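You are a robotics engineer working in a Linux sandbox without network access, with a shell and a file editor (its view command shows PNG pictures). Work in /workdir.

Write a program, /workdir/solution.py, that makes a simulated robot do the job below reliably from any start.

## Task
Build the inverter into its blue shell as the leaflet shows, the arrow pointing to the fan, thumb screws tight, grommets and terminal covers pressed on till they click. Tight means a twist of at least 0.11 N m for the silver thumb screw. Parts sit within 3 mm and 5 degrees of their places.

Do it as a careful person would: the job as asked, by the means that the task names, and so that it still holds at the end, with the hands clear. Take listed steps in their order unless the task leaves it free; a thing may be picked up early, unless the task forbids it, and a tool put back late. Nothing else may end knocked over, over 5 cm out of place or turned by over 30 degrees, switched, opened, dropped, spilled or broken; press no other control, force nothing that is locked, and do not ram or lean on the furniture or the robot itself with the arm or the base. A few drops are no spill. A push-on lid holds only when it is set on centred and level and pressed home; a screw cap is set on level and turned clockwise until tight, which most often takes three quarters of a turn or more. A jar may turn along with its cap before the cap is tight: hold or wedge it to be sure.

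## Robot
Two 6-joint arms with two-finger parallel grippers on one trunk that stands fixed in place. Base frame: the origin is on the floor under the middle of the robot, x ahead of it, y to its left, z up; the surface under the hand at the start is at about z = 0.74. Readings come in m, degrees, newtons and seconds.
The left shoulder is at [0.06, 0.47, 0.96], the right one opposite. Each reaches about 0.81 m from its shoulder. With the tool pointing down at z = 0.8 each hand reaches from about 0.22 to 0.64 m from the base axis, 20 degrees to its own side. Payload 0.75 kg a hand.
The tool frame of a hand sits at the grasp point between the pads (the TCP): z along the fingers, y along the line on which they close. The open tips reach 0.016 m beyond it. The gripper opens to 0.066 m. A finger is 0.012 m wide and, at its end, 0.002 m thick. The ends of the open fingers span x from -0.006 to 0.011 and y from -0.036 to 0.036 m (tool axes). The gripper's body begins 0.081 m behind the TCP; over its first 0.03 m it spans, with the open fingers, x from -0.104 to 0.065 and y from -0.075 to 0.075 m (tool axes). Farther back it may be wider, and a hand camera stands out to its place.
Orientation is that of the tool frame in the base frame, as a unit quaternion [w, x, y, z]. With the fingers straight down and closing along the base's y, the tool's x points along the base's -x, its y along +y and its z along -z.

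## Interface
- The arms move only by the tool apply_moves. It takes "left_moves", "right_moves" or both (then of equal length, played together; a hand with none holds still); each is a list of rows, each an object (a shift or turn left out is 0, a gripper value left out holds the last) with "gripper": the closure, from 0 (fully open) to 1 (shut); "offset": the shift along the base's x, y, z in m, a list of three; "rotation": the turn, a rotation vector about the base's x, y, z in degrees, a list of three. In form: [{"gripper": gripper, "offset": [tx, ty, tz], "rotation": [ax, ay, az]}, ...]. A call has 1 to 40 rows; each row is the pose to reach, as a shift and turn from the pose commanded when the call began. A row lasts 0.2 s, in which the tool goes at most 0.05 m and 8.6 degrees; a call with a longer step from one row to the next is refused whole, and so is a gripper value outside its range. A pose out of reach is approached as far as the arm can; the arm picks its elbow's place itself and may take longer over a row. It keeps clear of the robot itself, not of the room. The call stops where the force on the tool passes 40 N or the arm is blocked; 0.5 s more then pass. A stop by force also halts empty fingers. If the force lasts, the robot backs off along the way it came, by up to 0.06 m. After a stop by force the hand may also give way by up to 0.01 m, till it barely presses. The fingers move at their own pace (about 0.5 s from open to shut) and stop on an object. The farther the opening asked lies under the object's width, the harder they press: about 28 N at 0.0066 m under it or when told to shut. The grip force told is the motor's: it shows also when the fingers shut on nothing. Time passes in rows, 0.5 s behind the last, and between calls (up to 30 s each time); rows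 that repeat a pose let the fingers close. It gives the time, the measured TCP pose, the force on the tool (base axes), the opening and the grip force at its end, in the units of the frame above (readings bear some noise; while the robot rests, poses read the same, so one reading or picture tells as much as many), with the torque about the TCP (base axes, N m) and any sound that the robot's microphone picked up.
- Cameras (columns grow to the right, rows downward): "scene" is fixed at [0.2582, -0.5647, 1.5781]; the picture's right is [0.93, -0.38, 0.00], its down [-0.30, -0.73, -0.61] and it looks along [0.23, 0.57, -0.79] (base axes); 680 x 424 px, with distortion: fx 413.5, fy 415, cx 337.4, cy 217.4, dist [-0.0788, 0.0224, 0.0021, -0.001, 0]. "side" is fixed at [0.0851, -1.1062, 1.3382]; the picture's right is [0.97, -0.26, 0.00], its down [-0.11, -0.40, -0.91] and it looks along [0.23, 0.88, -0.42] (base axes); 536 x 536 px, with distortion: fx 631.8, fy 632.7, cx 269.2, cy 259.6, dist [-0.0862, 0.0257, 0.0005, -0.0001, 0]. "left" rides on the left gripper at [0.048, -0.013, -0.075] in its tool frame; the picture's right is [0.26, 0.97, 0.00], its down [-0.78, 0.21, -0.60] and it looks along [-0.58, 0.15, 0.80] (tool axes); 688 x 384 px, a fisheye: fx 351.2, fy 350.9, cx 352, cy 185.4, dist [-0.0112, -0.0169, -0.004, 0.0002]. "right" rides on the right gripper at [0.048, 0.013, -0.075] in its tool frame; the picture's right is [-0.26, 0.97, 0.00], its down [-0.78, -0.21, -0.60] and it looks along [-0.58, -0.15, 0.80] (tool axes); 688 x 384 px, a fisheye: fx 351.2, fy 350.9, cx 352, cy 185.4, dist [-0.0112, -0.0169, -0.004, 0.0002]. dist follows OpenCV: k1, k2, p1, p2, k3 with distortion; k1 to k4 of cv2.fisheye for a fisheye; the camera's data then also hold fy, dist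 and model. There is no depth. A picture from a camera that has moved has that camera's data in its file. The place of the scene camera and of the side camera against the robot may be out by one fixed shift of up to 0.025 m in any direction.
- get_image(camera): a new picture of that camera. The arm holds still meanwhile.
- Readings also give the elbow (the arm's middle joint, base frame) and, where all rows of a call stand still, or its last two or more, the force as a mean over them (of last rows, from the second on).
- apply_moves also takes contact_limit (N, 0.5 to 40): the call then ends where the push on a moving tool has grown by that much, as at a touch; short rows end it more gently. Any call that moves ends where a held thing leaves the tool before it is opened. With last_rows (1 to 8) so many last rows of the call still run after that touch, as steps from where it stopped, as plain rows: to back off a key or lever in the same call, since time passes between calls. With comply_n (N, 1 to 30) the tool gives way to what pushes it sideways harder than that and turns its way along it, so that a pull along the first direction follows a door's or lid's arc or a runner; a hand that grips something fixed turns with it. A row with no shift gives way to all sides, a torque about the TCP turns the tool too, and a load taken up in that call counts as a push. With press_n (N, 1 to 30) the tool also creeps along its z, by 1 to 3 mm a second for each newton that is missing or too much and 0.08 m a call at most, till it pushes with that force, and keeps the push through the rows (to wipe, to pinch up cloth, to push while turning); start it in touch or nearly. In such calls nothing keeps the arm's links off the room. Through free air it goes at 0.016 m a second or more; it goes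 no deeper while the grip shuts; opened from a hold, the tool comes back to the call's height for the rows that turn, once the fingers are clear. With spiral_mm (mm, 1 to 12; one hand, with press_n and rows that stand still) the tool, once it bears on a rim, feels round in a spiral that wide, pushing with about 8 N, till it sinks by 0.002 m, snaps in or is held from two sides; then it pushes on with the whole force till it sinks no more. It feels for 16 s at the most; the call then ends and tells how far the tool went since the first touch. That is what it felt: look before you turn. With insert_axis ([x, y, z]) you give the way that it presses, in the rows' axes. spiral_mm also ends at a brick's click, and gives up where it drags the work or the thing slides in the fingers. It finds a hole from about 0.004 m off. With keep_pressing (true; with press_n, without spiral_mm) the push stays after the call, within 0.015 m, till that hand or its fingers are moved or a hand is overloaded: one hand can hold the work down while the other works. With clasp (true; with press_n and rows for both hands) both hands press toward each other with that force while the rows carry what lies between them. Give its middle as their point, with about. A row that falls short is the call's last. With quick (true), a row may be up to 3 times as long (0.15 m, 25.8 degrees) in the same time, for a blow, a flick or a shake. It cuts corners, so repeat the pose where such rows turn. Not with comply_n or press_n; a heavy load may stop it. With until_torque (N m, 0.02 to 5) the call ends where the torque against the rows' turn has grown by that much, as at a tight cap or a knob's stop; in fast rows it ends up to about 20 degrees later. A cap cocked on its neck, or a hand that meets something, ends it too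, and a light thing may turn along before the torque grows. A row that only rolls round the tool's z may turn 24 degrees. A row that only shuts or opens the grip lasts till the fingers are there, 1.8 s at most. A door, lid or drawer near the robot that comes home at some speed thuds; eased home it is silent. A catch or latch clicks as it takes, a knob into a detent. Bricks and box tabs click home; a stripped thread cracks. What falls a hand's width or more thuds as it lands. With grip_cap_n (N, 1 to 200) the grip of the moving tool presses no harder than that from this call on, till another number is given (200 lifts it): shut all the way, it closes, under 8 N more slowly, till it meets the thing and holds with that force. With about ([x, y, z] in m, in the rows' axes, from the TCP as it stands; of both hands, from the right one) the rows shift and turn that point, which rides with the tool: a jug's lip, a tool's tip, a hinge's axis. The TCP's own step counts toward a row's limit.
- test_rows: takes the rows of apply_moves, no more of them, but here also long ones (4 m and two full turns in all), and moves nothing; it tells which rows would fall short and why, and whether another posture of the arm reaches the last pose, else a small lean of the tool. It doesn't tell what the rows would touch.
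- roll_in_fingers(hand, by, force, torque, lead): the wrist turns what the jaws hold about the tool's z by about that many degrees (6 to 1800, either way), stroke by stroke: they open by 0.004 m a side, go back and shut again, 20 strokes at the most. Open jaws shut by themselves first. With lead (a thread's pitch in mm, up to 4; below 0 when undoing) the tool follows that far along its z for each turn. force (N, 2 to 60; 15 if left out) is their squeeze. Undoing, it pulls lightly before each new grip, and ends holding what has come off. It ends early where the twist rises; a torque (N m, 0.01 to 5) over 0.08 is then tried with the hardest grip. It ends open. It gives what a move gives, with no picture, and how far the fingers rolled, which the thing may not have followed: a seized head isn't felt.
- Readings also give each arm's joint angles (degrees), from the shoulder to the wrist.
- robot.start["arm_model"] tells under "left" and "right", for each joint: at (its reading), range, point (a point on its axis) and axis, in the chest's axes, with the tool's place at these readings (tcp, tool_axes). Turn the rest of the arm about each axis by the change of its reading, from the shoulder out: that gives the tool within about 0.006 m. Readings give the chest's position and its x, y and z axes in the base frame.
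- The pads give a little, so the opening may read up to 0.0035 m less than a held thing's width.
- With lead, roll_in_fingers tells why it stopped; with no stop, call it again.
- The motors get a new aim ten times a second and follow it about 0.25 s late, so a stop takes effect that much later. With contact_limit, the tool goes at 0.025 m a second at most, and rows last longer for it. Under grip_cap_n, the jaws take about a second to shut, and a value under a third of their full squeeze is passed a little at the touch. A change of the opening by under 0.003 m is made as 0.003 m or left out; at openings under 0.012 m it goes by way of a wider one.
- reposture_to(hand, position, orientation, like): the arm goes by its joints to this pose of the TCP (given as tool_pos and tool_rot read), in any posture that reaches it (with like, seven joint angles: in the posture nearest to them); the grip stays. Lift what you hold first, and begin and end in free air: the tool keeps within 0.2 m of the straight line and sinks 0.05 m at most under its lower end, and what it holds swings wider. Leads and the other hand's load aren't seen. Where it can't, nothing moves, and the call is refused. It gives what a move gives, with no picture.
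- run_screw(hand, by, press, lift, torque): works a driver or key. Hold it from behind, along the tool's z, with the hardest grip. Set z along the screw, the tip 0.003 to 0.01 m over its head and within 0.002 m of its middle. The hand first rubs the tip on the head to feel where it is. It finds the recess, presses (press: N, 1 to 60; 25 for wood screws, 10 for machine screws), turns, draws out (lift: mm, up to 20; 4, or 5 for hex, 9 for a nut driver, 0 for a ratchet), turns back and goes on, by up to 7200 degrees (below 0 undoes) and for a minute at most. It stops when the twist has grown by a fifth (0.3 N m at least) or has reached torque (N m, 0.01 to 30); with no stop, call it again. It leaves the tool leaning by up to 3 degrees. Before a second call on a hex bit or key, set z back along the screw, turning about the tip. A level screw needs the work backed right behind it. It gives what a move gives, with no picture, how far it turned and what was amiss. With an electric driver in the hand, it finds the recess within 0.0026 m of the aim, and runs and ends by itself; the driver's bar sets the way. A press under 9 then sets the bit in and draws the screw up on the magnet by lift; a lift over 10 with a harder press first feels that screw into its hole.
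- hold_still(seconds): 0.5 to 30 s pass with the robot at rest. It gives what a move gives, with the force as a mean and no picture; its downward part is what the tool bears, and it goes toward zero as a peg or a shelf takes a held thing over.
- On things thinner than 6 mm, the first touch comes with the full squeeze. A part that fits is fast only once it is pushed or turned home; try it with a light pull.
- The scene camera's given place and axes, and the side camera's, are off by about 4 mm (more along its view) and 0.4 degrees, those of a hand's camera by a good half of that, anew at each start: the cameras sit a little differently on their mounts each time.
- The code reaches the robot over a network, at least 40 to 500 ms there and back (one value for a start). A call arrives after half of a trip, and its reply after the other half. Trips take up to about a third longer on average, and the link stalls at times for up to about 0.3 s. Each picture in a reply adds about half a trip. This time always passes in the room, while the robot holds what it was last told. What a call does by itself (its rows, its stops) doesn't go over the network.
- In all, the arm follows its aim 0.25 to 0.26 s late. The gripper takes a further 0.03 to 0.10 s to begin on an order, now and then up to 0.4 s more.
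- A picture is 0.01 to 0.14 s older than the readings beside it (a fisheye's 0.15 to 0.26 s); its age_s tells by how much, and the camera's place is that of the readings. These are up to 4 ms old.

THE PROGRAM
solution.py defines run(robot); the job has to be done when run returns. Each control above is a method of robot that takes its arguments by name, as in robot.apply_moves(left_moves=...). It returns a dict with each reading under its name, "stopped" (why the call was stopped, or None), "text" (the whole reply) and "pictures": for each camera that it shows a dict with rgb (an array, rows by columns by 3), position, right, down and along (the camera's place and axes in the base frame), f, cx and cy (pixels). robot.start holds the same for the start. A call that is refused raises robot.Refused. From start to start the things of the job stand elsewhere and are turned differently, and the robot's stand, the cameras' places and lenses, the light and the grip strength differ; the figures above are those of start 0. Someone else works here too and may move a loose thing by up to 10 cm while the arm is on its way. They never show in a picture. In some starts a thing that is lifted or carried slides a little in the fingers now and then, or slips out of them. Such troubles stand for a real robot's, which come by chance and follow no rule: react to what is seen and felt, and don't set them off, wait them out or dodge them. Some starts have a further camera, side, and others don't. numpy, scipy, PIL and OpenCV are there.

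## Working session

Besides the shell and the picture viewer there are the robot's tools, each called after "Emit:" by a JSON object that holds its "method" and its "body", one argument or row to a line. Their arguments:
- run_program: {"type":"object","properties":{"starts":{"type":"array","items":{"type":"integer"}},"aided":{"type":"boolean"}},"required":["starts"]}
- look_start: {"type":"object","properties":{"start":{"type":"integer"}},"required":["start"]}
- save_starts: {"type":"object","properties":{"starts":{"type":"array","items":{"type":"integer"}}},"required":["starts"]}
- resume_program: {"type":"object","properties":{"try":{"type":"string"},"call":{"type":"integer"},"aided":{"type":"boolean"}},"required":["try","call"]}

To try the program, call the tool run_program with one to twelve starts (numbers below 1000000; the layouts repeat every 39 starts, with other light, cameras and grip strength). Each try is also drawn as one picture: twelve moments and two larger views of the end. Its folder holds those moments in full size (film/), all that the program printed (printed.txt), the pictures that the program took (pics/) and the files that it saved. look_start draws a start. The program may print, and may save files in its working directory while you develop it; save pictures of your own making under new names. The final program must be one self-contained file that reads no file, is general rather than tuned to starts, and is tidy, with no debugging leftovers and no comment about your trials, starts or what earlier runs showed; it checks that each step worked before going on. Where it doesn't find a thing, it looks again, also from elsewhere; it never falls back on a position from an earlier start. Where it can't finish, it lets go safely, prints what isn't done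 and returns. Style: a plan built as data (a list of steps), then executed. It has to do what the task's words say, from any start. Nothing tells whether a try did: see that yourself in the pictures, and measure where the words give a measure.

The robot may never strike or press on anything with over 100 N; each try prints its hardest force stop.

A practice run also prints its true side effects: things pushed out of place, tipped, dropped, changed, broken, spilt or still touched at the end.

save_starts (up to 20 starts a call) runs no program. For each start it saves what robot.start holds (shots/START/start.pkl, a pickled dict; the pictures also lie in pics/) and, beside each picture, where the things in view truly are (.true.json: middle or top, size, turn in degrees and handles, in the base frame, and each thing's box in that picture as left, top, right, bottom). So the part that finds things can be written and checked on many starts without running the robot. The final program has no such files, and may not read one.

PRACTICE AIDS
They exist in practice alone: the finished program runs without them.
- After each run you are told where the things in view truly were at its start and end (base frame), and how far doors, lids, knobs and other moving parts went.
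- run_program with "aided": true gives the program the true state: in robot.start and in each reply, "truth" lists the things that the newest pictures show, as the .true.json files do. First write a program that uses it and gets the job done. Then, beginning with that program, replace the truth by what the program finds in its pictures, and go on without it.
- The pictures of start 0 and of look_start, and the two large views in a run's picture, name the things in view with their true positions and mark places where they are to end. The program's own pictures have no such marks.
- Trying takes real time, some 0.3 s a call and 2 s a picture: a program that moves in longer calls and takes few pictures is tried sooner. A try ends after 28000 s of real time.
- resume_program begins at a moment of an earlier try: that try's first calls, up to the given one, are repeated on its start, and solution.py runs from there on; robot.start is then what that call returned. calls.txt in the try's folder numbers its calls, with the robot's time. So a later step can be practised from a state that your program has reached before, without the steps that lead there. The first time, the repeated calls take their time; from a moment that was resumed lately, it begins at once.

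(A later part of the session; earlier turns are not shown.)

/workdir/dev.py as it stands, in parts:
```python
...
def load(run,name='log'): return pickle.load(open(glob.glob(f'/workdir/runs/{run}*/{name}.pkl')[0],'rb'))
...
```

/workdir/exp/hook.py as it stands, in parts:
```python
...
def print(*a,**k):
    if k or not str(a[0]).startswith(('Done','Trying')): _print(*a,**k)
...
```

```bash
cd /workdir && cat see.py && cat src/e_parts.py
```

```text
"""see.py RUN n n n ... [z=scale] [c=x0,y0,x1,y1] [b] -> v/see.png"""
from dev import *
a=sys.argv[2:]; opt=dict(x.split('=') for x in a if '=' in x); z=float(opt.get('z',1)); ims=[]; run=sys.argv[1]
for x in a:
    if ':' in x: run,x=x.split(':')
    if not x.isdigit(): continue
    v=ob(run,int(x)); im=drawn(v,z,'b' in a)
    if 'c' in opt: x0,y0,x1,y1=[int(float(c)*z) for c in opt['c'].split(',')]; im=np.ascontiguousarray(im[y0:y1,x0:x1])
    cv2.putText(im,f'{v.n} {v.note[:24]}',(4,14),0,.45,(255,255,255),1); ims.append(im)
k=max(1,min(len(ims),1500//ims[0].shape[1])); ims+=[ims[0]*0]*(-len(ims)%k); cv2.imwrite('v/see.png',np.vstack([np.hstack(ims[i:i+k]) for i in range(0,len(ims),k)]))


# ---------------------------------------------------------------- the hand (tool frame, mm)

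FINGER_TRAVEL = 66.0


def finger(side, gap, drawn=True):
    corners = [(9, 0, 16), (-0.9, 0, 16), (9, 1.8, 16), (-0.9, 1.8, 16),
               (20, 4.9, -40), (-19.7, 4.9, -40), (21.6, 21, -40), (-5, 21, -40)]
    return Solid([(x, side * (gap / 2 + y), z) for x, y, z in corners], "black", crease=179, drawn=drawn)


def knuckle(side, gap):
    y = side * (gap / 2 + np.array([6.0, 25.0]))
    root = [(x, side * (gap / 2 + b), z) for x, b, z in
            [(20, 4.9, -38), (-19.5, 4.7, -38), (21.6, 20.6, -38), (-5, 21, -38),
             (23, 6, -55), (-26, 6, -55), (23, 27, -55), (-8, 27, -55),
             (24, 7, -81), (-26, 8, -81), (24, 33, -81), (-8, 33, -81)]]
    return [Solid(root, "black", drawn=False),
            lathe((23, 0, -54), [(y[0], 8.5), (y[1], 9.8)], "black", axis=1, sides=12, drawn=False)]


@cache
def fingers(gap):
    """The two fingers at an opening in mm."""
    return Shape([finger(1, gap), finger(-1, gap)] + knuckle(1, gap) + knuckle(-1, gap), 1.0)


HAND_BODY = Shape([box((-35, 35), (-80, 80), (-115, -76), "black"), box((25, 70), (-30, 30), (-105, -65), "black"),
                   box((-110, -30), (-30, 30), (-145, -88), "black"), box((-48, 48), (-45, 45), (-245, -115), "black")], 5.0)
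DECK = Shape([box((-100, 189), (-700, 700), (768, 830), "black")]
             + [lathe((60, y, 0), [(830, 110), (905, 110), (1000, 70)], "black", sides=8) for y in (470, -470)], 10.0)


# ---------------------------------------------------------------- the parts (own frames, mm)

CORNERS = list(itertools.product((1, -1), repeat=2))


def lower_shell():
    """Origin under the middle; the arrow lies on the flange at -y and points to -x."""
    solids = [box((-118, 118), (-46, 46), (0, 2), "blue"), box((-48.1, 8.3), (-68.1, -51.8), (8.5, 8.6), "yellow")]
    for a in (1, -1):
        solids += [box((-118, 118), (a * 43, a * 46), (0, 29.6), "blue"), box((-95, 95), (a * 46, a * 72), (0, 8.5), "blue"),
                   box((-85, 85), (a * 36.2, a * 43), (0, 4.9), "blue"), box((a * 85, a * 87.7), (-43, 43), (0, 10.1), "blue")]
    for a, b in CORNERS:
        solids += [lathe((a * 101, b * 37.5, 0), [(2, 4.27), (58.8, 4.27)], "any", sides=12),
                   lathe((a * 101, b * 37.5, 0), [(58.8, 4.27), (59, 4.27)], "brass", sides=12),
                   lathe((a * 101, b * 37.5, 0), [(59, 2.0), (59.1, 2.0)], "any", sides=12),
                   lathe((a * 70, b * 61, 0), [(8.5, 4.0), (8.6, 4.0)], "any", sides=12),
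                   box((a * 115.5, a * 118), (b * 39.9, b * 43), (0, 29.6), "blue"),
                   box((a * 107.7, a * 110.3), (b * 39.9, b * 43), (0, 29.6), "blue")]
    return Shape(solids, 2.0)


def upper_shell():
    solids = [box((-118, 118), (-46, 46), (28.9, 30.9), "blue")]
    solids += [box((-118, 118), (a * 43, a * 46), (0, 28.9), "blue") for a in (1, -1)]
    solids += [box((-73, 73), (y - 0.8, y + 0.8), (30.9, 42), "blue") for y in (-20, -12, -4, 4, 12, 20)]
    solids += [lathe((a * 101, b * 37.5, 0), [(30.9, 2.6), (31, 2.6)], "any", sides=12) for a, b in CORNERS]
    return Shape(solids, 2.0)


def fan_end():
    """Origin in the middle of the plate's lower edge; +y is inward, the red terminal at +x."""
    solids = [box((-42.5, 42.5), (-1, 1), (0, 55), "black"), box((-19.4, 19.4), (1, 14.4), (5, 42.3), "black"),
              lathe((0, 0, 22), [(-2.2, 18), (-1, 18)], "any", axis=1, sides=12, drawn=False)]
    for x, paint in ((27.1, "red"), (-27.1, "black")):
        solids += [lathe((x, 0, 42), [(-1, 7.1), (-22.5, 6.8), (-24, 5.3)], paint, axis=1, sides=16, crease=60),
                   lathe((x, 0, 42), [(1, 4.3), (8.8, 4.3)], "brass", axis=1, sides=8, crease=60)]
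    return Shape(solids, 1.5)


def outlet_end():
    """Origin in the middle of the plate's lower edge; +y is inward."""
    return Shape([box((-42.5, 42.5), (-1, 1), (0, 55), "black"), box((-33.1, 20.1), (-5.5, -1), (2.7, 49.1), "black"),
                  box((-30.8, -9.4), (1, 18.6), (5.3, 45.9), "black"), box((-3.7, 17.6), (1, 18.6), (5.3, 45.9), "black"),
                  box((22.6, 30), (-4.4, -1), (28.5, 45.4), "red"), box((22.1, 30.5), (1, 5.9), (28.5, 45.4), "black")], 1.5)


def circuit_board():
    """Origin on the bench under the middle; the heat sink is at -x, +y."""
    solids = [box((-84, 84), (-41.1, 41.1), (1.5, 3.1), "green"), box((-54.9, 10.9), (18.85, 40.8), (27.3, 47.5), "white"),
              box((-54.9, 10.9), (18.85, 22), (3.1, 27.3), "white", drawn=False),
              box((-44.4, -0.7), (-10.3, 4), (47.1, 47.4), "yellow"), box((-44.1, -1), (-10.3, 4), (3.1, 47.1), "black", drawn=False),
              box((-44.4, -44.1), (-10.3, 4), (7, 47.4), "yellow"), box((-1, -0.7), (-10.3, 4), (7, 47.4), "yellow"),
              box((-35.4, -9.7), (-17.3, 12), (10, 39.4), "any", drawn=False), box((16, 74), (-41, -36), (3.1, 22), "any", drawn=False),
              lathe((74.5, -15.7, 21.9), [(-7.4, 14.2), (-3.4, 18.2), (3.4, 18.2), (7.4, 14.2)], "copper", axis=0, sides=14, crease=90),
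              box((55.7, 78.9), (5, 13.8), (3.1, 23.4), "red")]
    for x, y, radius, top in ((4, -31.1, 7, 38.3), (-66.3, -17.5, 5.7, 29.5), (-66.3, -0.2, 5.7, 29.5)):
        solids += [lathe((x, y, 0), [(3.1, radius + 0.6), (top - 0.1, radius + 0.6)], "black", sides=12, drawn=False),
                   lathe((x, y, 0), [(top - 0.1, radius), (top, radius)], "white", sides=12)]
    return Shape(solids, 2.0)


def liner():
    return Shape([box((-83.5, 83.5), (-34, 34), (0, 1), "pale")]
                 + [box((-83.5, 83.5), (a * 33.2, a * 34), (1, 4), "pale") for a in (1, -1)], 2.0)


def pad():
    return Shape([box((-30, 30), (-10, 10), (-1.5, 1.5), "pink")], 1.5)


def grommet():
    """Origin in the middle of the head, the peg along -z. So it is with the screw and the covers."""
    return Shape([lathe((0, 0, 0), [(-4.3, 7.5), (4.3, 7.5)], "black"), lathe((0, 0, 0), [(-12.7, 3.6), (-4.3, 3.6)], "black", sides=12),
                  lathe((0, 0, 0), [(4.3, 3.05), (4.5, 3.05)], "brass", sides=16)], 1.0)


def screw():
    return Shape([lathe((0, 0, 0), [(-4.5, 7.4), (4.5, 7.4)], "silver"), lathe((0, 0, 0), [(-7.5, 3.5), (-4.5, 3.5)], "silver", sides=12),
                  lathe((0, 0, 0), [(-17.5, 1.5), (-7.5, 1.5)], "silver", sides=12)], 0.7)


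def cover(paint):
    return Shape([lathe((0, 0, 0), [(-9.5, 9.4), (9.5, 9.4)], paint)], 1.0)


# ---------------------------------------------------------------- what else is on the bench

def strip():
    """The wooden strip along x, with four small holes and four large ones."""
    return Shape([box((-136, 136), (-13, 13), (0, 14), "wood")]
                 + [lathe((x, 0, 0), [(14, r), (14.1, r)], "any", sides=12) for x, r in STRIP_HOLES], 3.0)


STRIP_HOLES = [(x, 4.5 if x > 0 else 2.5) for x in range(-119, 120, 34)]


def rack():
    """The rack in which the two ends stand, along x, at y = 37.5 and -37.5."""
    return Shape([box((-48, 48), (-67, 67), (0, 3), "wood")]
                 + [box((a * 40.5, a * 46), (b * 32.5, b * 42.5), (3, 16), "wood") for a, b in CORNERS], 3.0)


def stand():
    """The stand of the liner (at y = -35) and the pad (at y = 50)."""
    return Shape([box((-50, 50), (-70, 70), (0, 3), "wood"), box((-44, 44), (-55, -15), (3, 15), "wood", drawn=False)]
                 + [box((a * 12, a * 20), (44, 56), (3, 16), "wood") for a in (1, -1)], 3.0)


def leaflet():
    """The room that the leaflet takes up. Origin in the middle of its foot; it leans back towards +x."""
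    return Shape([Solid([(x, y, z) for x, z in ((-10, 0), (140, 270), (200, 0)) for y in (-232, 232)], "any")], 8.0)


# ---------------------------------------------------------------- how things may rest and be held

Rest = namedtuple("Rest", "T lying turns rise lean")  # turns: yaws worth trying; rise, lean: doubt in mm, degrees
Grasp = namedtuple("Grasp", "T width opening cost")  # T: the tool's pose on the part; width (0: unknown), opening in mm
PINCH = np.array([4, 0, 16]) * MM  # the middle of the fingertips' ends, in the tool frame
TILTS = (0, 15, -15, 30, -30)


@dataclass(eq=False)
class Kind:
    """A sort of thing. It is put down in its first rest; a match counts from the score `sure`, a fit from the cover `least`.

    It looks the same from `sides` sides about its z, and with `faces` = 2 also upside down.
    `marks` (some places, their half width, their paint) tell one end from the other where the outline does not.
    """
    name: str
    shape: Shape
    rests: list
    sure: float
    grasps: list = ()
    count: int = 1
    sides: int = 1
    faces: int = 1
    marks: tuple = None
    pokes: list = ()
    least: float = 0.4

    @property
    def small(self):
        return self.shape.radius < 0.02

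    @property
    def rise(self):
        """How far it is lifted straight up before it may go another way."""
        return 0.014 if self.small else 0.028

    @cached_property
    def rough_grasps(self):
        """Grasps across a round thing that lies on its side, in any direction. They are only good for putting it elsewhere."""
        grasps = []
        for angle in range(0, 360, 15):
            closing = turn(Z, angle)[:3, 0]
            centre = 0 if abs(closing[1]) < 0.75 else -self.shape.middle[2] / MM
            grasps += pinches((0, centre, 0), (closing,), 0, 5, (0, 25, -25, 42, -42, 55, -55), self.shape.radius * 1.7 / MM + abs(centre) + 2, 0, True)
        return [g._replace(T=turn(X, -90) @ g.T) for g in grasps]

    def alike(self, T, lying=False):
        """The poses in which it looks as it does in T. A round thing that lies is held by its level diameter only."""
        return np.vstack([spins(T @ turn(X, 180 * k), 2 if lying and self.small else self.sides) for k in range(self.faces)])


def resting(tip, height, turns, rise=0.3, lean=0.15):
    return Rest(shift(z=height * MM) @ turn(X, tip), tip > 30, turns, rise, lean)


def pinches(point, closings, width, depth, tilts=TILTS, spare=12, cost=0.0, shallow=False):
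    """Grasps of a spot `width` mm across, at tilts about the closing line, the fingertips `depth` mm past the spot.

    With `shallow`, no corner of a tilted fingertip goes deeper than that.
    """
    grasps = []
    for y, tilt in itertools.product(closings, tilts):
        past = (depth - 5 * abs(np.sin(np.radians(tilt)))) / np.cos(np.radians(tilt)) if shallow else depth
        T = pose(np.array(point) * MM, np.c_[np.cross(y, -Z), y, -Z]) @ turn(Y, tilt) @ pose(past * MM * Z - PINCH)
        grasps.append(Grasp(T, width, min(width + spare, FINGER_TRAVEL), cost))
    return grasps


def pokes(top, tilts):
    """Poses in which the shut fingertips bear on the middle of a round part's end, `top` mm up its z."""
    ways = [turn(X, 180) @ turn(axis, tilt) for tilt in tilts for axis in (X, Y) if (axis is Y or 0 < tilt <= 60)]
    return [Grasp(shift(z=top * MM) @ R @ pose(np.sign(R[2, :3].round(3)) * (5, 1.8, 0) * MM - PINCH), 0, 0, 0) for R in ways]


def plate_pinches(y, width, height):
    return pinches((0, y, height), (Y, -Y), width, 0, (0, 10, -10, 20, -20, 30, -30, 40, -40), 14)


def wall_pinches(x, y, cost):
    return pinches((x, y, 29.6), (Y, -Y), 3, 17, cost=cost)


TWIRL = Grasp(turn(X, 180) @ shift(z=-0.0135), 14.8, 28, 0)  # a thumb screw from above, on the axis of the wrist
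LOWER = Kind("lower shell", lower_shell(), [resting(0, 0, 44)], 0.35,
             wall_pinches(0, 44.5, 0) + wall_pinches(0, -44.5, 0) + wall_pinches(-27, -44.5, 0.3) + wall_pinches(36, 44.5, 0.5),
             marks=([(-20, -60, 8.6)], 14, "yellow"))
UPPER = Kind("upper shell", upper_shell(), [resting(0, 0, 44)], 0.35, pinches((0, 0, 42), (Y,), 41.6, 8, spare=14), sides=2)
BOARD = Kind("circuit board", circuit_board(), [resting(0, 0, 36)], 0.1, pinches((-22.5, -3.2, 47.4), (X, -X), 43.7, 17), least=0.25)
LINER = Kind("liner", liner(), [resting(0, 0, 36), resting(0, 16, 36, 1, 0.5)], 0.4,
             [g for x in (0, -30, 30) for tilt in (0, 15, -15)
              for g in pinches((x, 33.6, 4), (Y, -Y), 0.8, 3.5, (tilt,), 11, abs(x) / 60 + abs(tilt) / 10, True)], sides=2)
PAD = Kind("thermal pad", pad(),
           [resting(0, 1.5, 24, 3, 6), resting(0, 17.5, 24, 2, 3), resting(45, 11, 24, 3, 12), resting(80, 13, 24, 3, 12)], 0.25,
           pinches((0, 0, 1.5), (Y,), 20, 2.6, shallow=True)
           + pinches((0, 0, 0), (X,), 60, 1.2, TILTS + (45, -45), cost=1.0, shallow=True), sides=2, faces=2)
FAN = Kind("fan end", fan_end(), [resting(0, 3, 24, 1, 2)], 0.35, plate_pinches(6.1, 16.6, 30))
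OUTLET = Kind("outlet end", outlet_end(), [resting(0, 3, 24, 1, 2)], 0.3, plate_pinches(6.55, 24.1, 32))
GROMMET = Kind("grommet", grommet(), [resting(0, 12.7, 1, 2.5, 1), resting(80, 7.5, 16, 1.5, 15)], 0.3,
               pinches((0, 0, 0), (X,), 15, 3, TILTS + (45, -45, 60, -60, 80, -80, 110, -110), 10), count=4, sides=24,
               pokes=pokes(4.3, (0, 20, -20, 35, -35)))
SCREW = Kind("thumb screw", screw(), [resting(90, 7.4, 24, 0.3, 1), resting(0, 21, 1, 0.7, 4)], 0.42,
             pinches((0, 0, 0), (X,), 14.8, 3, (35, -35, 45, -45, 55, -55, 70, -70, 90, -90, 110, -110, 125, -125, 140, -140), 10) + [TWIRL],
             count=4, sides=24, least=0.3)
RED_COVER, BLACK_COVER = (Kind(paint + " cover", cover(paint), [resting(0, 9.5, 1), resting(90, 9.4, 12)], 0.4,
                               pinches((0, 0, 1), (X,), 18.8, 3, (0, 20, -20, 35, -35, 45, -45, 55, -55, 80, -80)), sides=24,
                               pokes=pokes(9.5, (20, -20, 40, -40, 60, -60)))
                          for paint in ("red", "black"))
STRIP = Kind("strip", strip(), [resting(0, 0, 72)], 0.3, marks=([(x, 0, 14) for x, _ in STRIP_HOLES[:4]], 5, "wood"))
RACK = Kind("rack", rack(), [resting(0, 0, 36)], 0.1)
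STAND = Kind("stand", stand(), [resting(0, 0, 36)], 0.1)
```

```bash
cd /workdir && awk '/STEP upper/{f=1} f' runs/035_start6/log.txt | grep -v "^ s " | cut -c1-170 | head -40
```

```text
STEP upper shell 597
CHECKPOINT 315 597.2
== t=597 c=315 cpu=64 plan
CHECKPOINT 315 597.2
== t=597 c=315 cpu=65 take scr0[305. 240. 755.] y75 t1 left tilt 0 w 14.8 q [ 43.3  21.1 123.1   0.8  34.8  -2.8]
 o98 l scr0:0.58/0.7 low:0.67/1.5 up:0.44/1.7 liner:0.73/0.9 stand:0.96/1.0 fan:0.62/1.3 scr2:0.68/0.6 gro3:0.79/0.8 | strip:0.39(66)
 o99 l scr0:0.42/0.5 low:0.62/0.5 strip:0.44/0.5 liner:0.70/0.4 stand:0.97/0.4 fan:0.50/0.5 scr2:0.62/0.5 | up:0.39(80) gro3:0.41(39)
  shut 14.1 [-0.9 -0.2  0.5  0.   0.3 -0.5] scr0[305. 240. 755.] y135 t1 true[310. 239. 754.] y-17.0 t14
 o100 l low:0.73/0.6 up:0.42/0.6 liner:0.76/0.6 stand:0.97/0.6 scr2:0.72/0.7 | scr0:0.28(54) strip:0.29(92) scr1:0.26(50)
  inhand 13.7 [ 0.9 -0.  -0.5 -0.  -0.3  0. ]
== t=622 c=326 cpu=67 bring scr0 to seat [352.8   2.1 808. ] q [ 58.2  49.4  57.4   0.3  71.9 139.8]
 o101 l scr0:0.63/2.8 low:0.71/1.9 strip:0.53/1.4 up:0.48/1.9 gro0:0.98/1.4 | out:0.29(150) scr1:0.18(39)
 o102 l scr0:0.75/4.6 low:0.75/0.5 strip:0.44/0.3 up:0.49/0.4 gro0:0.99/0.5 | out:0.31(152) scr1:0.32(38)
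 o103 l scr0:0.70/0.4 low:0.77/0.9 up:0.46/0.8 out:0.71/1.0 gro0:0.98/1.0 | strip:0.17(113)
  entered 0.01 [-1.   0.   7.2 -0.5  1.   4.2] F [-0.7  1.2 -1.2] gap 13.7
 o104 l scr0:0.85/1.3 low:0.92/0.5 up:0.45/0.5 out:0.51/0.5 gro0:0.98/0.6 | strip:0.18(84)
  sunk True [ 0.2 -0.1  4.9 -0.4  6.9 -0.3] F [-2.3  1.5 -1.2] gap 13.7
  wind 280 0.070 -0.050 gap 13.3 F [ 1.9 -3.5  4.9]
 o105 l low:0.92/1.2 strip:0.47/1.4 up:0.65/1.3 rack:0.90/2.0 gro0:0.96/0.7 | scr0:0.00(106) gro1:0.17(63)
   TROUBLE ('the thumb screw is not where it was',) @ sight < tighten < carry_out < run < <module> < _run_code < _run_module_as_main
 o106 l low:0.91/1.1 strip:0.69/0.9 scr2:0.69/0.9 | up:0.23(294) scr1:0.36(111) scr3:0.30(44)
== t=678 c=353 cpu=70 seek scr0
 o107 l low:0.97/0.6 strip:0.75/0.7 up:0.83/0.8 rack:0.73/0.9 scr2:0.59/0.8 scr3:0.61/0.8 gro0:0.97/0.7 | scr1:0.17(103)
  search thumb screw 
 o108 r low:0.54/1.8 strip:0.61/2.1 up:0.60/1.8 rack:0.78/1.0 blk:0.94/0.9 gro0:0.99/1.6 gro1:0.99/1.1 | out:0.33(151)
  search thumb screw 
 o109 l low:0.81/1.7 up:0.75/1.6 liner:0.89/0.8 stand:0.92/0.9 fan:0.74/1.1 scr2:0.56/1.2 scr3:0.69/1.4 gro3:0.89/0.5 | strip:0.38(288) scr1:0.40(112)
  search thumb screw 
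 o110 l low:0.86/1.4 strip:0.73/1.0 up:0.68/1.7 liner:0.74/1.4 fan:0.53/1.2 scr2:0.92/1.0 gro3:0.99/0.9 | scr1:0.24(107)
  search thumb screw 
 o111 l liner:0.94/0.5 stand:0.94/0.5 | 
 o112 l low:0.64/0.9 strip:0.65/1.1 up:0.67/0.8 liner:0.91/0.4 stand:0.92/0.4 fan:0.74/0.7 scr2:0.62/1.1 gro3:0.90/0.8 | scr1:0.34(109) scr3:0.42(145)
 o113 l low:0.73/0.3 strip:0.48/0.3 scr2:0.87/0.4 scr3:0.77/0.4 gro0:1.00/0.4 | up:0.34(182)
 o114 l low:0.82/0.1 strip:0.64/0.2 up:0.47/0.1 rack:0.96/0.5 scr2:0.76/0.3 scr3:0.75/0.3 | scr1:0.34(76)
 o115 l low:0.65/1.0 strip:0.60/1.0 up:0.69/1.0 liner:0.75/1.1 stand:0.85/0.9 fan:0.72/1.0 pad:0.96/0.8 | scr1:0.32(107)
 o116 l liner:0.75/1.0 stand:0.95/0.9 pad:0.98/0.7 | 
 o117 l low:0.90/1.1 liner:0.77/1.1 stand:0.98/1.0 pad:0.70/0.8 gro2:0.97/0.6 | up:0.06(18) fan:0.20(59)
 o118 l low:0.89/0.5 up:0.40/0.5 liner:0.88/0.3 stand:0.82/0.3 fan:0.58/0.4 pad:0.94/0.2 gro2:0.98/0.2 | 
 o119 l low:0.95/0.8 up:0.54/0.7 | 
 o120 r  | 
```

```bash
cd /workdir && python see.py 035_start6 98 99 100 101 102 103 104 105 z=2 c=230,130,480,384
```

```text
(no output)
```

View /workdir/v/see.png

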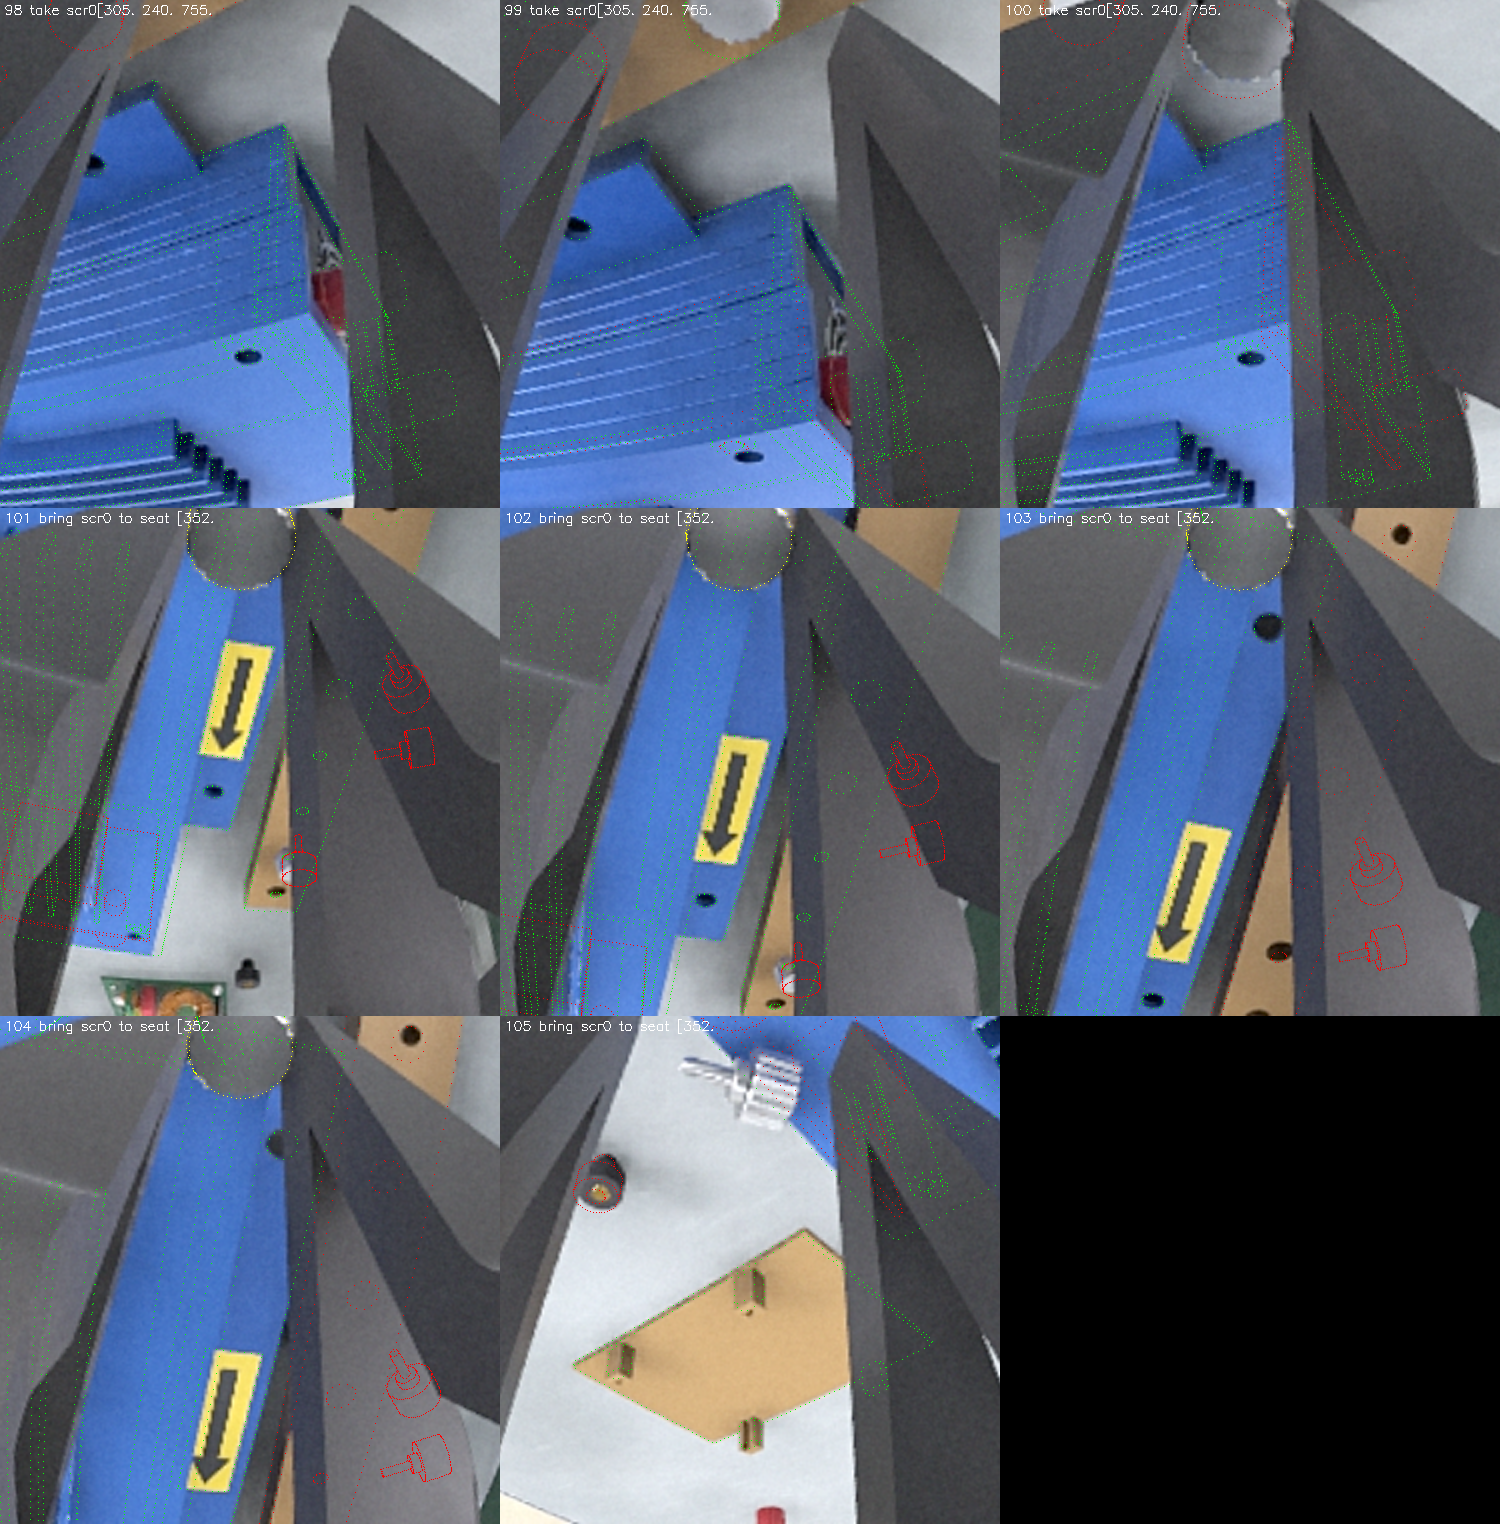

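```bash
cd /workdir && cat > sc.sh <<'E'
#!/bin/bash
# sc.sh RUN_startS from to : terse log
awk -v p="$2" -v q="$3" '$0~p{f=1} f&&q!=""&&$0~q{print;exit} f' runs/$1/log.txt | grep -v "^ o\|^ s \|CHECKP\|plan$\|  match\|  fit\|  search\|inspect\|  -> \| seek " | sed -E 's/ +/ /g; s/\[ /[/g; s/\. / /g; s/\.\]/]/g; s/ c=[0-9]+ cpu=[0-9]+//; s/== t=/@/; s/ q \[.*//; s/ < (carry_out|run|<module>).*//; s/: the force on the tool.*one//; s/; the commanded pose is now the measured one//; s/\.0 t/ t/g; s/ gap [0-9.]+//; s/ w [0-9.]+$//; s/the thumb screw//; s/-0 /0 /g; s/TRUEOFF/TO/' | cut -c1-${W:-170} | grep -v "${X:-^$}" | head -${4:-200}
E
chmod +x sc.sh; X=" wind \| head \|inhand" ./sc.sh 035_start0 "STEP upper" "STEP thumb" 90
```

```text
STEP upper shell 1105
@1105 take scr2[670 -186 747] y-23 t90 right tilt 45
 shut 13.6 [0.2 -0.2 -0.2 -0.5 0 0.3] scr2[670 -186 747] y157 t90 true[673 -188 747] y66 t90
@1129 bring scr2 to strip [306.8 -63.3 761.2]
 entered 0.010000000000000002 [-0.6 -0.4 8.1 0 0.7 0.2] F [-1.8 0.6 -0.4]
 sunk True [2.5 1 1.2 3.4 -0.4 0.2] F [-0.5 -0.6 1.6]
 result scr2 False [0 0 0 0 0 0] true[270 -33 747] y-116 t90
 sought scr2[266 -31 747] y64 t90 true[270 -33 747] y-116 t90
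@1172 take scr2[266 -31 747] y64 t90 right tilt 90
 shut 13.3 [0.8 0.5 0 -0.1 0 0.2] scr2[266 -31 747] y-116 t90 true[270 -33 747] y-116 t90
@1196 bring scr2 to bench [610 -400 747.4]
 entered 0.0 [2.7 1.6 -0.3 0.1 -0.4 -0.7] F [9.9 0.5 -0.1]
 sunk True [0.3 1.3 -1.1 -2.5 -0.1 -0.3] F [2 0.7 -0.8]
 sought scr2[609 -394 747] y2 t90 true[611 -395 747] y-179 t90
@1222 take scr2[609 -394 747] y2 t90 right tilt 45
 shut 13.3 [0.4 0.2 0.7 -0.5 -0.1 0.1] scr2[608 -394 747] y-178 t90 true[611 -395 747] y-179 t90
@1245 bring scr2 to strip [306.8 -63.3 761.2]
 entered 0.010000000000000002 [-1.7 -0.6 7.1 1.2 1.1 3.2] F [4.8 5.1 -1.5]
 rub 2.0 from 2.6 [-1.3 2.8 1.6 0.2 0.2 0.3] F [-3.1 -0.4 7.6]
 sunk True [-0.8 2.3 -0.8 2.8 0.1 0.6] F [-2.6 0.9 0 ]
 result scr2 True [6 -3.4 0.1 0.3 -0.3 0 ] true[279 -43 747] y-83 t90
@1296 take scr2[313 -61 755] y45 t0 right tilt 0
 TROUBLE (' is not where it was',) @ sight < close_in < pick < fetch
 sought scr2[276 -41 747] y98 t90 true[279 -43 747] y-83 t90
@1318 take scr3[261 -185 747] y96 t90 right tilt 55
 shut 13.6 [-1.3 -0.2 -0.4 0 0.2 -0.1] scr3[261 -185 747] y96 t90 true[264 -187 747] y-174 t90
@1342 bring scr3 to strip [306.8 -63.4 761.2]
 entered 0.010000000000000002 [0.5 0.7 9 -0.4 -0.7 1.9] F [-1.6 -1.1 0.2]
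 sunk True [-0.7 0.8 1 6.9 0.2 0.2] F [-1.5 -2.2 0.1]
 result scr3 True [-0.3 -0.1 0.3 3.3 0.1 0 ] true[310 -65 755] y-43 t0
@1374 take scr3[307 -63 755] y-135 t3 right tilt 0
 shut 13.6 [0.4 0.3 0 -0.2 -0.1 0.3] scr3[307 -64 755] y-45 t3 true[310 -65 755] y-43 t0
@1398 bring scr3 to seat [383.6 -22.5 808.8]
 entered 0.01 [-0.8 -0.9 8 -0.8 0.4 -0.2] F [-0.3 0.3 -2.4]
 rub 2.0 from 8.1 [-2.6 -0.8 1.7 -0.6 0.2 0.5] F [-0.1 1 6.3]
 sunk True [-1.7 -0.6 1.8 -0.3 2.3 -0.2] F [3.8 5.9 -0.6]
 result scr3 True [-2.6 0.8 -2.4 -1.2 -2 0 ] TO[0.1 -0.3 1.6] y-31 t0
 TROUBLE (' is not tight',) @ tighten
 TROUBLE (' is not to be seen in its hole',) @ take_head < tighten
 TROUBLE (' is not where it was',) @ sight < tighten
 sought scr3 lost true[279 -43 747] y-83 t90
 TROUBLE (' is nowhere to be seen',) @ carry_out
 sought scr3 lost true[279 -43 747] y-83 t90
 TROUBLE (' is nowhere to be seen',) @ carry_out
FAILED thumb screw enough
STEP thumb screw 1934
```

```bash
cd /workdir && python - <<'E'
import json,glob
for s in range(39):
    f=glob.glob(f'shots/{s}/**/*scene*.true.json',recursive=True)
    if not f: print(s,'none'); continue
    d=json.load(open(f[0])); d=d if isinstance(d,list) else d.get('things',d)
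    print(s,[(x['tilt'],round(x['centre'][2]*1e3)) for x in d if 'screw' in x['name']],end='; ')
E
```

```text
0 [(90, 747), (90, 747), (90, 747), (90, 747)]; 1 [(90, 747), (90, 747), (90, 747), (90, 747)]; 2 [(90, 747), (90, 747), (90, 747), (90, 747)]; 3 [(90, 747), (90, 747), (90, 747), (90, 747)]; 4 [(90, 747), (90, 747), (90, 747), (90, 747)]; 5 [(90, 747), (90, 747), (90, 747), (90, 747)]; 6 [(90, 747), (90, 747), (90, 747), (90, 747)]; 7 [(90, 747), (90, 747), (90, 747), (90, 747)]; 8 [(90, 747), (90, 747), (90, 747), (90, 747)]; 9 [(90, 747), (90, 747), (90, 747), (90, 747)]; 10 [(90, 747), (90, 747), (90, 747), (90, 747)]; 11 [(90, 747), (90, 747), (90, 747), (90, 747)]; 12 [(90, 747), (90, 747), (90, 747), (90, 747)]; 13 [(90, 747), (90, 747), (90, 747), (90, 747)]; 14 [(90, 747), (90, 747), (90, 747), (90, 747)]; 15 [(90, 747), (90, 747), (90, 747), (90, 747)]; 16 [(90, 747), (90, 747), (90, 747), (90, 747)]; 17 [(90, 747), (90, 747), (90, 747), (90, 747)]; 18 [(90, 747), (90, 747), (90, 747), (90, 747)]; 19 [(90, 747), (90, 747), (90, 747), (90, 747)]; 20 [(90, 747), (90, 747), (90, 747), (90, 747)]; 21 [(90, 747), (90, 747), (90, 747), (90, 747)]; 22 [(90, 747), (90, 747), (90, 747), (90, 747)]; 23 [(90, 747), (90, 747), (90, 747), (90, 747)]; 24 [(90, 747), (90, 747), (90, 747), (90, 747)]; 25 [(90, 747), (90, 747), (90, 747), (90, 747)]; 26 [(90, 747), (90, 747), (90, 747), (90, 747)]; 27 [(90, 747), (90, 747), (90, 747), (90, 747)]; 28 [(90, 747), (90, 747), (90, 747), (90, 747)]; 29 [(90, 747), (90, 747), (90, 747), (90, 747)]; 30 [(90, 747), (90, 747), (90, 747), (90, 747)]; 31 [(90, 747), (90, 747), (90, 747), (90, 747)]; 32 [(90, 747), (90, 747), (90, 747), (90, 747)]; 33 [(90, 747), (90, 747), (90, 747), (90, 747)]; 34 [(90, 747), (90, 747), (90, 747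), (90, 747)]; 35 [(90, 747), (90, 747), (90, 747), (90, 747)]; 36 [(90, 747), (90, 747), (90, 747), (90, 747)]; 37 [(90, 747), (90, 747), (90, 747), (90, 747)]; 38 [(90, 747), (90, 747), (90, 747), (90, 747)]; 
```

```bash
cd /workdir && awk '/STEP upper/{f=1} f' runs/035_start0/log.txt | cut -c1-150 | sed -n '4,26p'; cat src/h_arm.py
```

```text
CHECKPOINT 560 1105.2
== t=1105 c=560 cpu=104 take scr2[ 670. -186.  747.] y-23 t90 right tilt 45 w 14.8 q [ 14.7  65.6  50.2  50.   45.8 -89.9]
 o153 r scr2:0.59/0.7 low:0.57/1.2 blk:0.83/0.5 scr0:0.68/0.8 | up:0.35(92) rack:0.22(18)
 o154 r scr2:0.57/0.2 low:0.43/1.4 up:0.46/1.3 blk:0.59/0.3 scr0:0.56/0.5 gro1:0.57/1.1 | rack:0.14(14)
 s n=1 left=0.44 [ 0.4 -0.3 -0.3 -0.4  0.1  0.2]
  shut 13.6 [ 0.2 -0.2 -0.2 -0.5  0.   0.3] scr2[ 670. -186.  747.] y157 t90 true[ 673. -188.  747.] y66.0 t90
 o155 r scr2:0.60/1.0 low:0.42/0.9 up:0.60/0.8 scr0:0.55/0.5 | 
  inhand 13.6 [-0.1 -1.3 -0.4  0.9  0.1 -0. ]
== t=1129 c=570 cpu=106 bring scr2 to strip [306.8 -63.3 761.2] q [40.8 45.5 90.7 50.7 60.9 46. ]
 o156 r scr2:0.68/4.6 low:0.95/0.8 strip:0.85/0.7 up:0.44/0.8 gro3:0.89/1.1 | 
 o157 r scr2:0.68/0.7 low:0.84/2.3 strip:0.97/0.3 up:0.63/2.3 | gro3:0.28(95)
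 s n=2 left=0.68 [ 1.  -0.2  2.6  0.1  0.   0.1]
 o158 r scr2:0.68/0.4 low:0.90/0.2 strip:0.97/0.1 up:0.65/0.2 | gro3:0.28(94)
 s n=0 left=0.60 [ 0.7 -0.2  2.1  0.1  0.3  0.1]
  entered 0.010000000000000002 [-0.6 -0.4  8.1  0.   0.7  0.2] F [-1.8  0.6 -0.4] gap 13.6
 o159 r scr2:0.81/3.6 low:0.93/0.3 strip:0.97/0.3 | up:0.36(72) gro3:0.25(92)
  sunk True [ 2.5  1.   1.2  3.4 -0.4  0.2] F [-0.5 -0.6  1.6] gap 13.6
 o160 r low:0.87/0.8 strip:0.51/0.3 | scr2:0.00(112) up:0.36(95) gro3:0.34(96)
 o161 r low:0.60/2.9 strip:0.99/0.4 up:0.72/2.7 rack:0.78/0.7 red:0.97/0.4 scr3:0.54/0.4 gro3:0.58/3.1 | scr2:0.17(105) out:0.09(103)
 o162 r low:0.63/0.3 strip:0.77/0.1 up:0.57/0.4 scr3:0.52/0.3 | scr2:0.09(108) out:0.24(76)
  result scr2 False [ 0. -0. -0.  0.  0.  0.] true[270. -33. 747.] y-116.0 t90
== t=1165 c=589 cpu=109 seek scr2
 o163 r low:0.71/0.6 strip:0.81/0.3 up:0.69/0.7 rack:0.70/0.6 red:0.99/0.6 scr1:0.51/0.4 | out:0.32(109) scr3:0.41(141)


# ---------------------------------------------------------------- driving an arm

STIFFNESS = np.array([2.4, 4.6, 4.0, 0.7, 2.3, 0.15])  # N m for each degree
JUMP = np.array([0.18, 0.2, 0.3, 0.25, 0.45, 0.35])  # degrees by which each joint slips as it breaks free
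CHANCE = np.random.default_rng(0)


class Arm:
    """One arm. `q` is where its joints are read, `aim` where they were told to go, `tool` where the fingers truly are."""

    def __init__(self, robot, side, belief):
        self.robot, self.side, self.chain = robot, side, Chain(side)
        self.joints = Joints(belief, self.chain, np.delete(robot.start[side + "_joint angles"], 2))
        self.tool = Frame(belief, self.joints, np.eye(4), doubt(0.8, 0.3))
        self.clicked = self.busy = False
        self.read(robot.start)
        mount = inv(self.chain.forward(self.q)) @ View(robot.start["pictures"][side]).T
        self.camera = Frame(belief, self.tool, mount, doubt([2.5, 2.5, 4.0], 0.25))
        self.aim, self.aim_known = self.q.copy(), False
        self.bias, self.drag = np.zeros(6), np.zeros(6)
        self.load = self.leg = self.partner = None
        self.greys, self.spoilt, self.clockwise = [], [], self.chain.sense * np.eye(6)[5]

    @property
    def q(self):
        return self.joints.q

    def read(self, reply):
        self.reply = reply
        self.clicked |= any(line.startswith("heard") and ("snap" in line or "click" in line) for line in reply["text"].splitlines())
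        self.gap = reply[self.side + "_finger_gap"] / MM
        self.force, self.moment = (np.array(reply[self.side + key]) for key in ("_contact_force", "_moment"))
        w, x, y, z = reply[self.side + "_tool_rot"]
        self.note(pose(reply[self.side + "_tool_pos"], Rotation.from_quat([x, y, z, w]).as_matrix()),
                  np.delete(reply[self.side + "_joint angles"], 2))

    def note(self, T, q):
        """Take in the tool's pose as read. What the offsets leave unexplained fades as the posture changes."""
        for _ in range(2):
            J = self.chain.jacobian(q) / np.array([1e-4] * 3 + [1e-3] * 3)[:, None]
            now = self.chain.forward(q)
            miss = np.r_[(T - now)[:3, 3] / 1e-4, now[:3, :3] @ twist(inv(now) @ T)[3:] / 1e-3]
            q = q + np.linalg.solve(J.T @ J + np.eye(6) / 0.1 ** 2, J.T @ miss)
        moved = norm((q - self.q) * (1, 1, 1, 0.5, 0.5, 0.3))
        kept = np.exp(-moved / 40)
        self.tool.T = untwist(kept * twist(self.tool.T))
        self.tool.loosen((1 - kept ** 2) * doubt(0.9, 0.35) + min(1.0, moved) * doubt(0.12, 0.05), kept)
        self.joints.q = q

    def joints_for_all(self, poses):
        """The readings at which the fingers truly have each of these poses; NaN where they cannot."""
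        return self.chain.inverse(poses @ inv(self.tool.T)) - self.joints.offset

    def joints_for(self, T):
        q = self.joints_for_all(T)
        return None if np.isnan(q[0]) else q

    def reach(self, T):
        q = self.joints_for(T)
        if q is None:
            raise Trouble("a place is out of the %s arm's reach" % self.side)
        return q

    def pose_at(self, q):
        return self.chain.forward(q + self.joints.offset) @ self.tool.T

    # ---- moving

    def lead(self, q, strain):
        """The aim that holds joints at q against weight, with a share of each one's friction (-1 to 1) taken up."""
        sag, friction = lag(self.chain, q)
        return q - sag - self.bias + (friction + self.drag) * strain

    def aims_for(self, path):
        """The aims that take the joints along a path, and leave them at its end with no strain."""
        aims, q, strain = [], self.q, np.zeros(6)
        for goal in path:
            strain, q = np.clip(strain + (goal - q) / 0.1, -1, 1), goal
            aims.append(self.lead(goal, strain))
        return aims + [aims[-1], self.lead(q, 0)]

    def rows_for(self, aims):
        first, rows = self.chain.forward(self.aim), []
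        for T in map(self.chain.forward, aims):
            rows.append({"offset": (T - first)[:3, 3].tolist(), "rotation": np.degrees(twist(T @ inv(first))[3:]).tolist()})
        return rows

    def play(self, aims, gap=None, **options):
        """Send joint aims as rows, splitting those that are too long."""
        steps = []
        for a, b in zip([self.aim] + list(aims), aims):
            metres, degrees = gap_between(self.chain.forward(a), self.chain.forward(b))
            rows = max(metres / 0.046, degrees / 8.0) if (a - b)[:5].any() else abs(a - b)[5] / 22.0
            steps += list(np.linspace(a, b, 2 + int(rows))[1:])
        while steps:
            now, steps = steps[:40], steps[40:]
            rows = self.rows_for(now)
            if gap is not None:
                rows = [dict(row, gripper=float(np.clip(1 - gap / FINGER_TRAVEL, 0, 1))) for row in rows]
            self.read(self.robot.apply_moves(**{self.side + "_moves": rows}, **options))
            self.aim = np.array(now[-1])
            hitch = self.reply["stopped"] or "hand out of reach" in self.reply["text"] and "kept back by the robot's own limits"
            if hitch:
                for arm in (self, self.partner):
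                    arm.read(self.reply)
                    arm.aim, arm.aim_known = arm.lead(arm.q, 0), False
                raise Stopped("the %s hand was %s" % (self.side, hitch))

    def relax(self):
        """Stay here, and press on nothing."""
        self.play([self.lead(self.q, 0)] * 2)

    def unload(self):
        self.load, self.busy, self.bias, self.drag = None, False, np.zeros(6), np.zeros(6)

    @property
    def touches(self):
        """Whether something bears the hand up. Of the force's parts, only the vertical one is told well enough."""
        return self.force[2] > 7

    def steer(self, path, gap=None, free=True):
        """Take the joints along a path. In free air, what they fall short by is allowed for from then on."""
        start = self.q
        self.play(self.aims_for(path), gap)
        miss, late = self.q - path[-1], path[-1] - ([start] + list(path))[len(path) // 2]
        if free and np.abs(miss).max() > 4:
            self.aim_known, self.bias = False, np.zeros(6)
            raise Stopped("the %s hand has not got where it was sent" % self.side)
        if free and not self.touches:
            sure = (np.abs(late) > 0.3) & (late * (path[-1] - start) > 0)
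            self.bias += np.where(sure, np.where(np.abs(miss) > 0.4, 0.8, 0.35) * miss, 0)

    def line(self, goal, pace=0.025):
        """Joints along the straight line to a pose, slowing towards its end."""
        start = self.tool.pose
        metres, degrees = gap_between(start, goal)
        whole = left = max(metres, degrees * 4 * MM, 0.1 * MM)
        path = []
        while left > 0:
            left = max(0.0, left - np.clip(0.45 * left, 0.8 * MM, pace))
            path.append(self.reach(blend(start, goal, 1 - left / whole)))
        return path

    def glide(self, goal, gap=None, pace=0.025, free=True):
        self.steer(self.line(goal, pace), gap, free)

    def draw_back(self, distance):
        self.glide(self.tool.pose @ shift(z=-distance), pace=0.012, free=False)

    def leverage(self, spot):
        """The twist of a frame on the tool for each degree of each joint, and the joint that best moves it along its z."""
        J = adjoint(inv(self.tool.T @ spot)) @ self.joints.slope()[:, self.joints.slot]
        return J, max((0, 1, 2, 4), key=lambda j: abs(unit(J[:3, j])[2]))

    def nudge(self, step):
        """Move joints by a little, and learn from how far they got."""
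        goal, way = self.q + step, np.sign(step)
        count = int(np.clip(np.abs(step).max() / 0.25, 1, 5))
        self.play([self.lead(q, way) for q in np.linspace(self.q, goal, count + 1)[1:]] + [self.lead(goal, way), self.lead(goal, 0)])
        miss = np.clip(self.q - goal, -1, 1) * np.abs(way) * (not self.touches)
        self.bias += 0.35 * miss
        self.drag = np.clip(self.drag - 0.25 * miss * way, -0.15, 0.8)

    def settle(self, goal, spot, slack, short=0.0, tries=10):
        """Bring a frame on the tool to `short` above its goal, on the arc by which `advance` goes there.

        `slack` is the miss that will do, in mm and degrees. Joints slip by jumps, so this takes some tries.
        Returns the miss that is left, in units of the slack.
        """
        scale = np.r_[np.array(slack[:3]) * MM, np.radians(slack[3:])]
        for k in range(tries + 1):
            J, joint = self.leverage(spot)
            slide = np.eye(6) - np.outer(J[:, joint] / J[2, joint] * (1, 1, 0, 1, 1, 1), np.eye(6)[2]) * (short > 0)
            miss = (slide @ twist(inv(self.tool.pose @ spot) @ goal) + (0, 0, short, 0, 0, 0)) / scale
            if np.abs(miss).max() < 1 + 0.1 * k or k == tries or self.touches:
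                return np.abs(miss).max()
            J = slide @ J / scale[:, None]
            moving = CHANCE.random((3000, 6)) < 0.5
            A = J * moving[:, None]
            steps = np.linalg.solve(A.transpose(0, 2, 1) @ A + 0.3 * np.eye(6), (miss @ A)[..., None])[..., 0]
            steps += moving * CHANCE.normal(size=steps.shape) * JUMP * CHANCE.random((len(steps), 1))
            steps[np.abs(steps) < 0.7 * JUMP] = 0
            cost = ((miss - steps @ J.T) ** 2).sum(axis=1) + (steps != 0) @ (0.2 * JUMP * np.linalg.norm(J, axis=0)) ** 2
            self.nudge(steps[np.argmin(cost + 0.3 * (steps ** 2).sum(axis=1) + 1e3 * ~steps.any(axis=1))])

    def advance(self, spot, distance):
        """Move a frame on the tool down its z by one joint alone, which keeps it truest."""
        J, joint = self.leverage(spot)
        self.play(self.aims_for(np.linspace(self.q, self.q - np.eye(6)[joint] * distance / J[2, joint], 4)[1:]))

    def swing_to(self, q):
        """Go to joints through free air by an absolute order, after which the aim is known."""
        aim = self.lead(q, np.clip((q - self.q) / 0.5, -1, 1))
        T = self.chain.forward(aim)
        x, y, z, w = Rotation.from_matrix(T[:3, :3]).as_quat()
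        self.read(self.robot.reposture_to(hand=self.side, position=T[:3, 3].tolist(), orientation=[w, x, y, z],
                                          like=np.insert(aim, 2, 0).tolist()))
        self.aim, self.aim_known = aim, True

    def grip(self, gap, **options):
        """Open or shut the fingers to a gap in mm."""
        self.play([self.aim] * 2, gap, **options)

    def yielding(self, force, point):
        """By how many degrees the aims must lead the joints for a force (base axes) at a point of the tool (tool axes)."""
        J = np.degrees(self.chain.jacobian(self.q + self.joints.offset))
        return J.T @ np.r_[force, np.cross(self.tool.pose[:3, :3] @ point, force)] / STIFFNESS

    def tremor(self, spot, reach, rows):
        """Changes of the aims that shake a frame on the tool by `reach`, and end in a rest.

        Only the pitch is stiff enough to keep a part sliding; meanwhile the rolls sweep it sideways.
        """
        lever, beats = np.linalg.norm(self.leverage(spot)[0][:3], axis=0), 2 * np.pi * (np.arange(rows) + 0.5)
        waves = np.c_[np.zeros((rows, 3)), np.sin(beats / rows) * (min(reach / lever[3], 1.5) + 0.3),
                      np.sign(np.sin(beats / 4)) * (reach / lever[4] + 0.5), np.sin(beats / 8)]
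        return np.pad(waves, ((1, 2), (0, 0)))

    def rub(self, goal, spot, force, reach):
        """Press a frame on the tool down its z and rub it about, so that it slips in where it has caught."""
        q, down = self.reach(goal), -(goal @ spot)[:3, 2]
        strain = np.clip((self.reach(pose(0.01 * down) @ goal) - q) / 0.4, -1, 1) * (1, 1, 1, 0, 0, 0)
        self.play(self.lead(q, strain) + self.yielding(force * down, spot[:3, 3]) + self.tremor(spot, reach, 16))

    # ---- seeing

    def take(self, picture):
        """A picture of this hand's camera, placed as well as is known, with the fingers masked."""
        view = View(picture, self.greys)
        view.arm, view.reply, view.q = self, self.reply, self.q
        view.frame, view.T = self.camera, self.camera.pose
        width, height = view.size
        rays = view.rays(np.stack(np.meshgrid(np.arange(1, width, 3), np.arange(1, height, 3)), -1))
        own = self.camera.T
        hidden = (fingers(round(self.gap * 2) / 2).cast(own[:3, 3], rays @ own[:3, :3].T)[1] >= 0) | (rays[:, 2] < 0.5)
        hidden = cv2.resize(hidden.reshape((height + 1) // 3, -1).astype(np.uint8), (width, height), interpolation=cv2.INTER_NEAREST)
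        view.clear = 1 - cv2.dilate(hidden, np.ones((5, 5), np.uint8))
        return view

    def picture(self):
        return self.robot.get_image(camera=self.side)["pictures"][self.side]

    def sight_fingers(self, picture):
        """Find how the camera sits on the hand from the open fingers in its picture. Tells whether they were seen."""
        view = View(picture)
        view.frame = self.camera
        return measure(view, self.tool, fingers(round(self.gap * 2) / 2), floor=doubt(0.1, 0.1), least=0.3)[1]
```

```bash
cd /workdir && python see.py 035_start0 156 157 158 159 160 z=2.5 c=230,20,430,200
```

```text
(no output)
```

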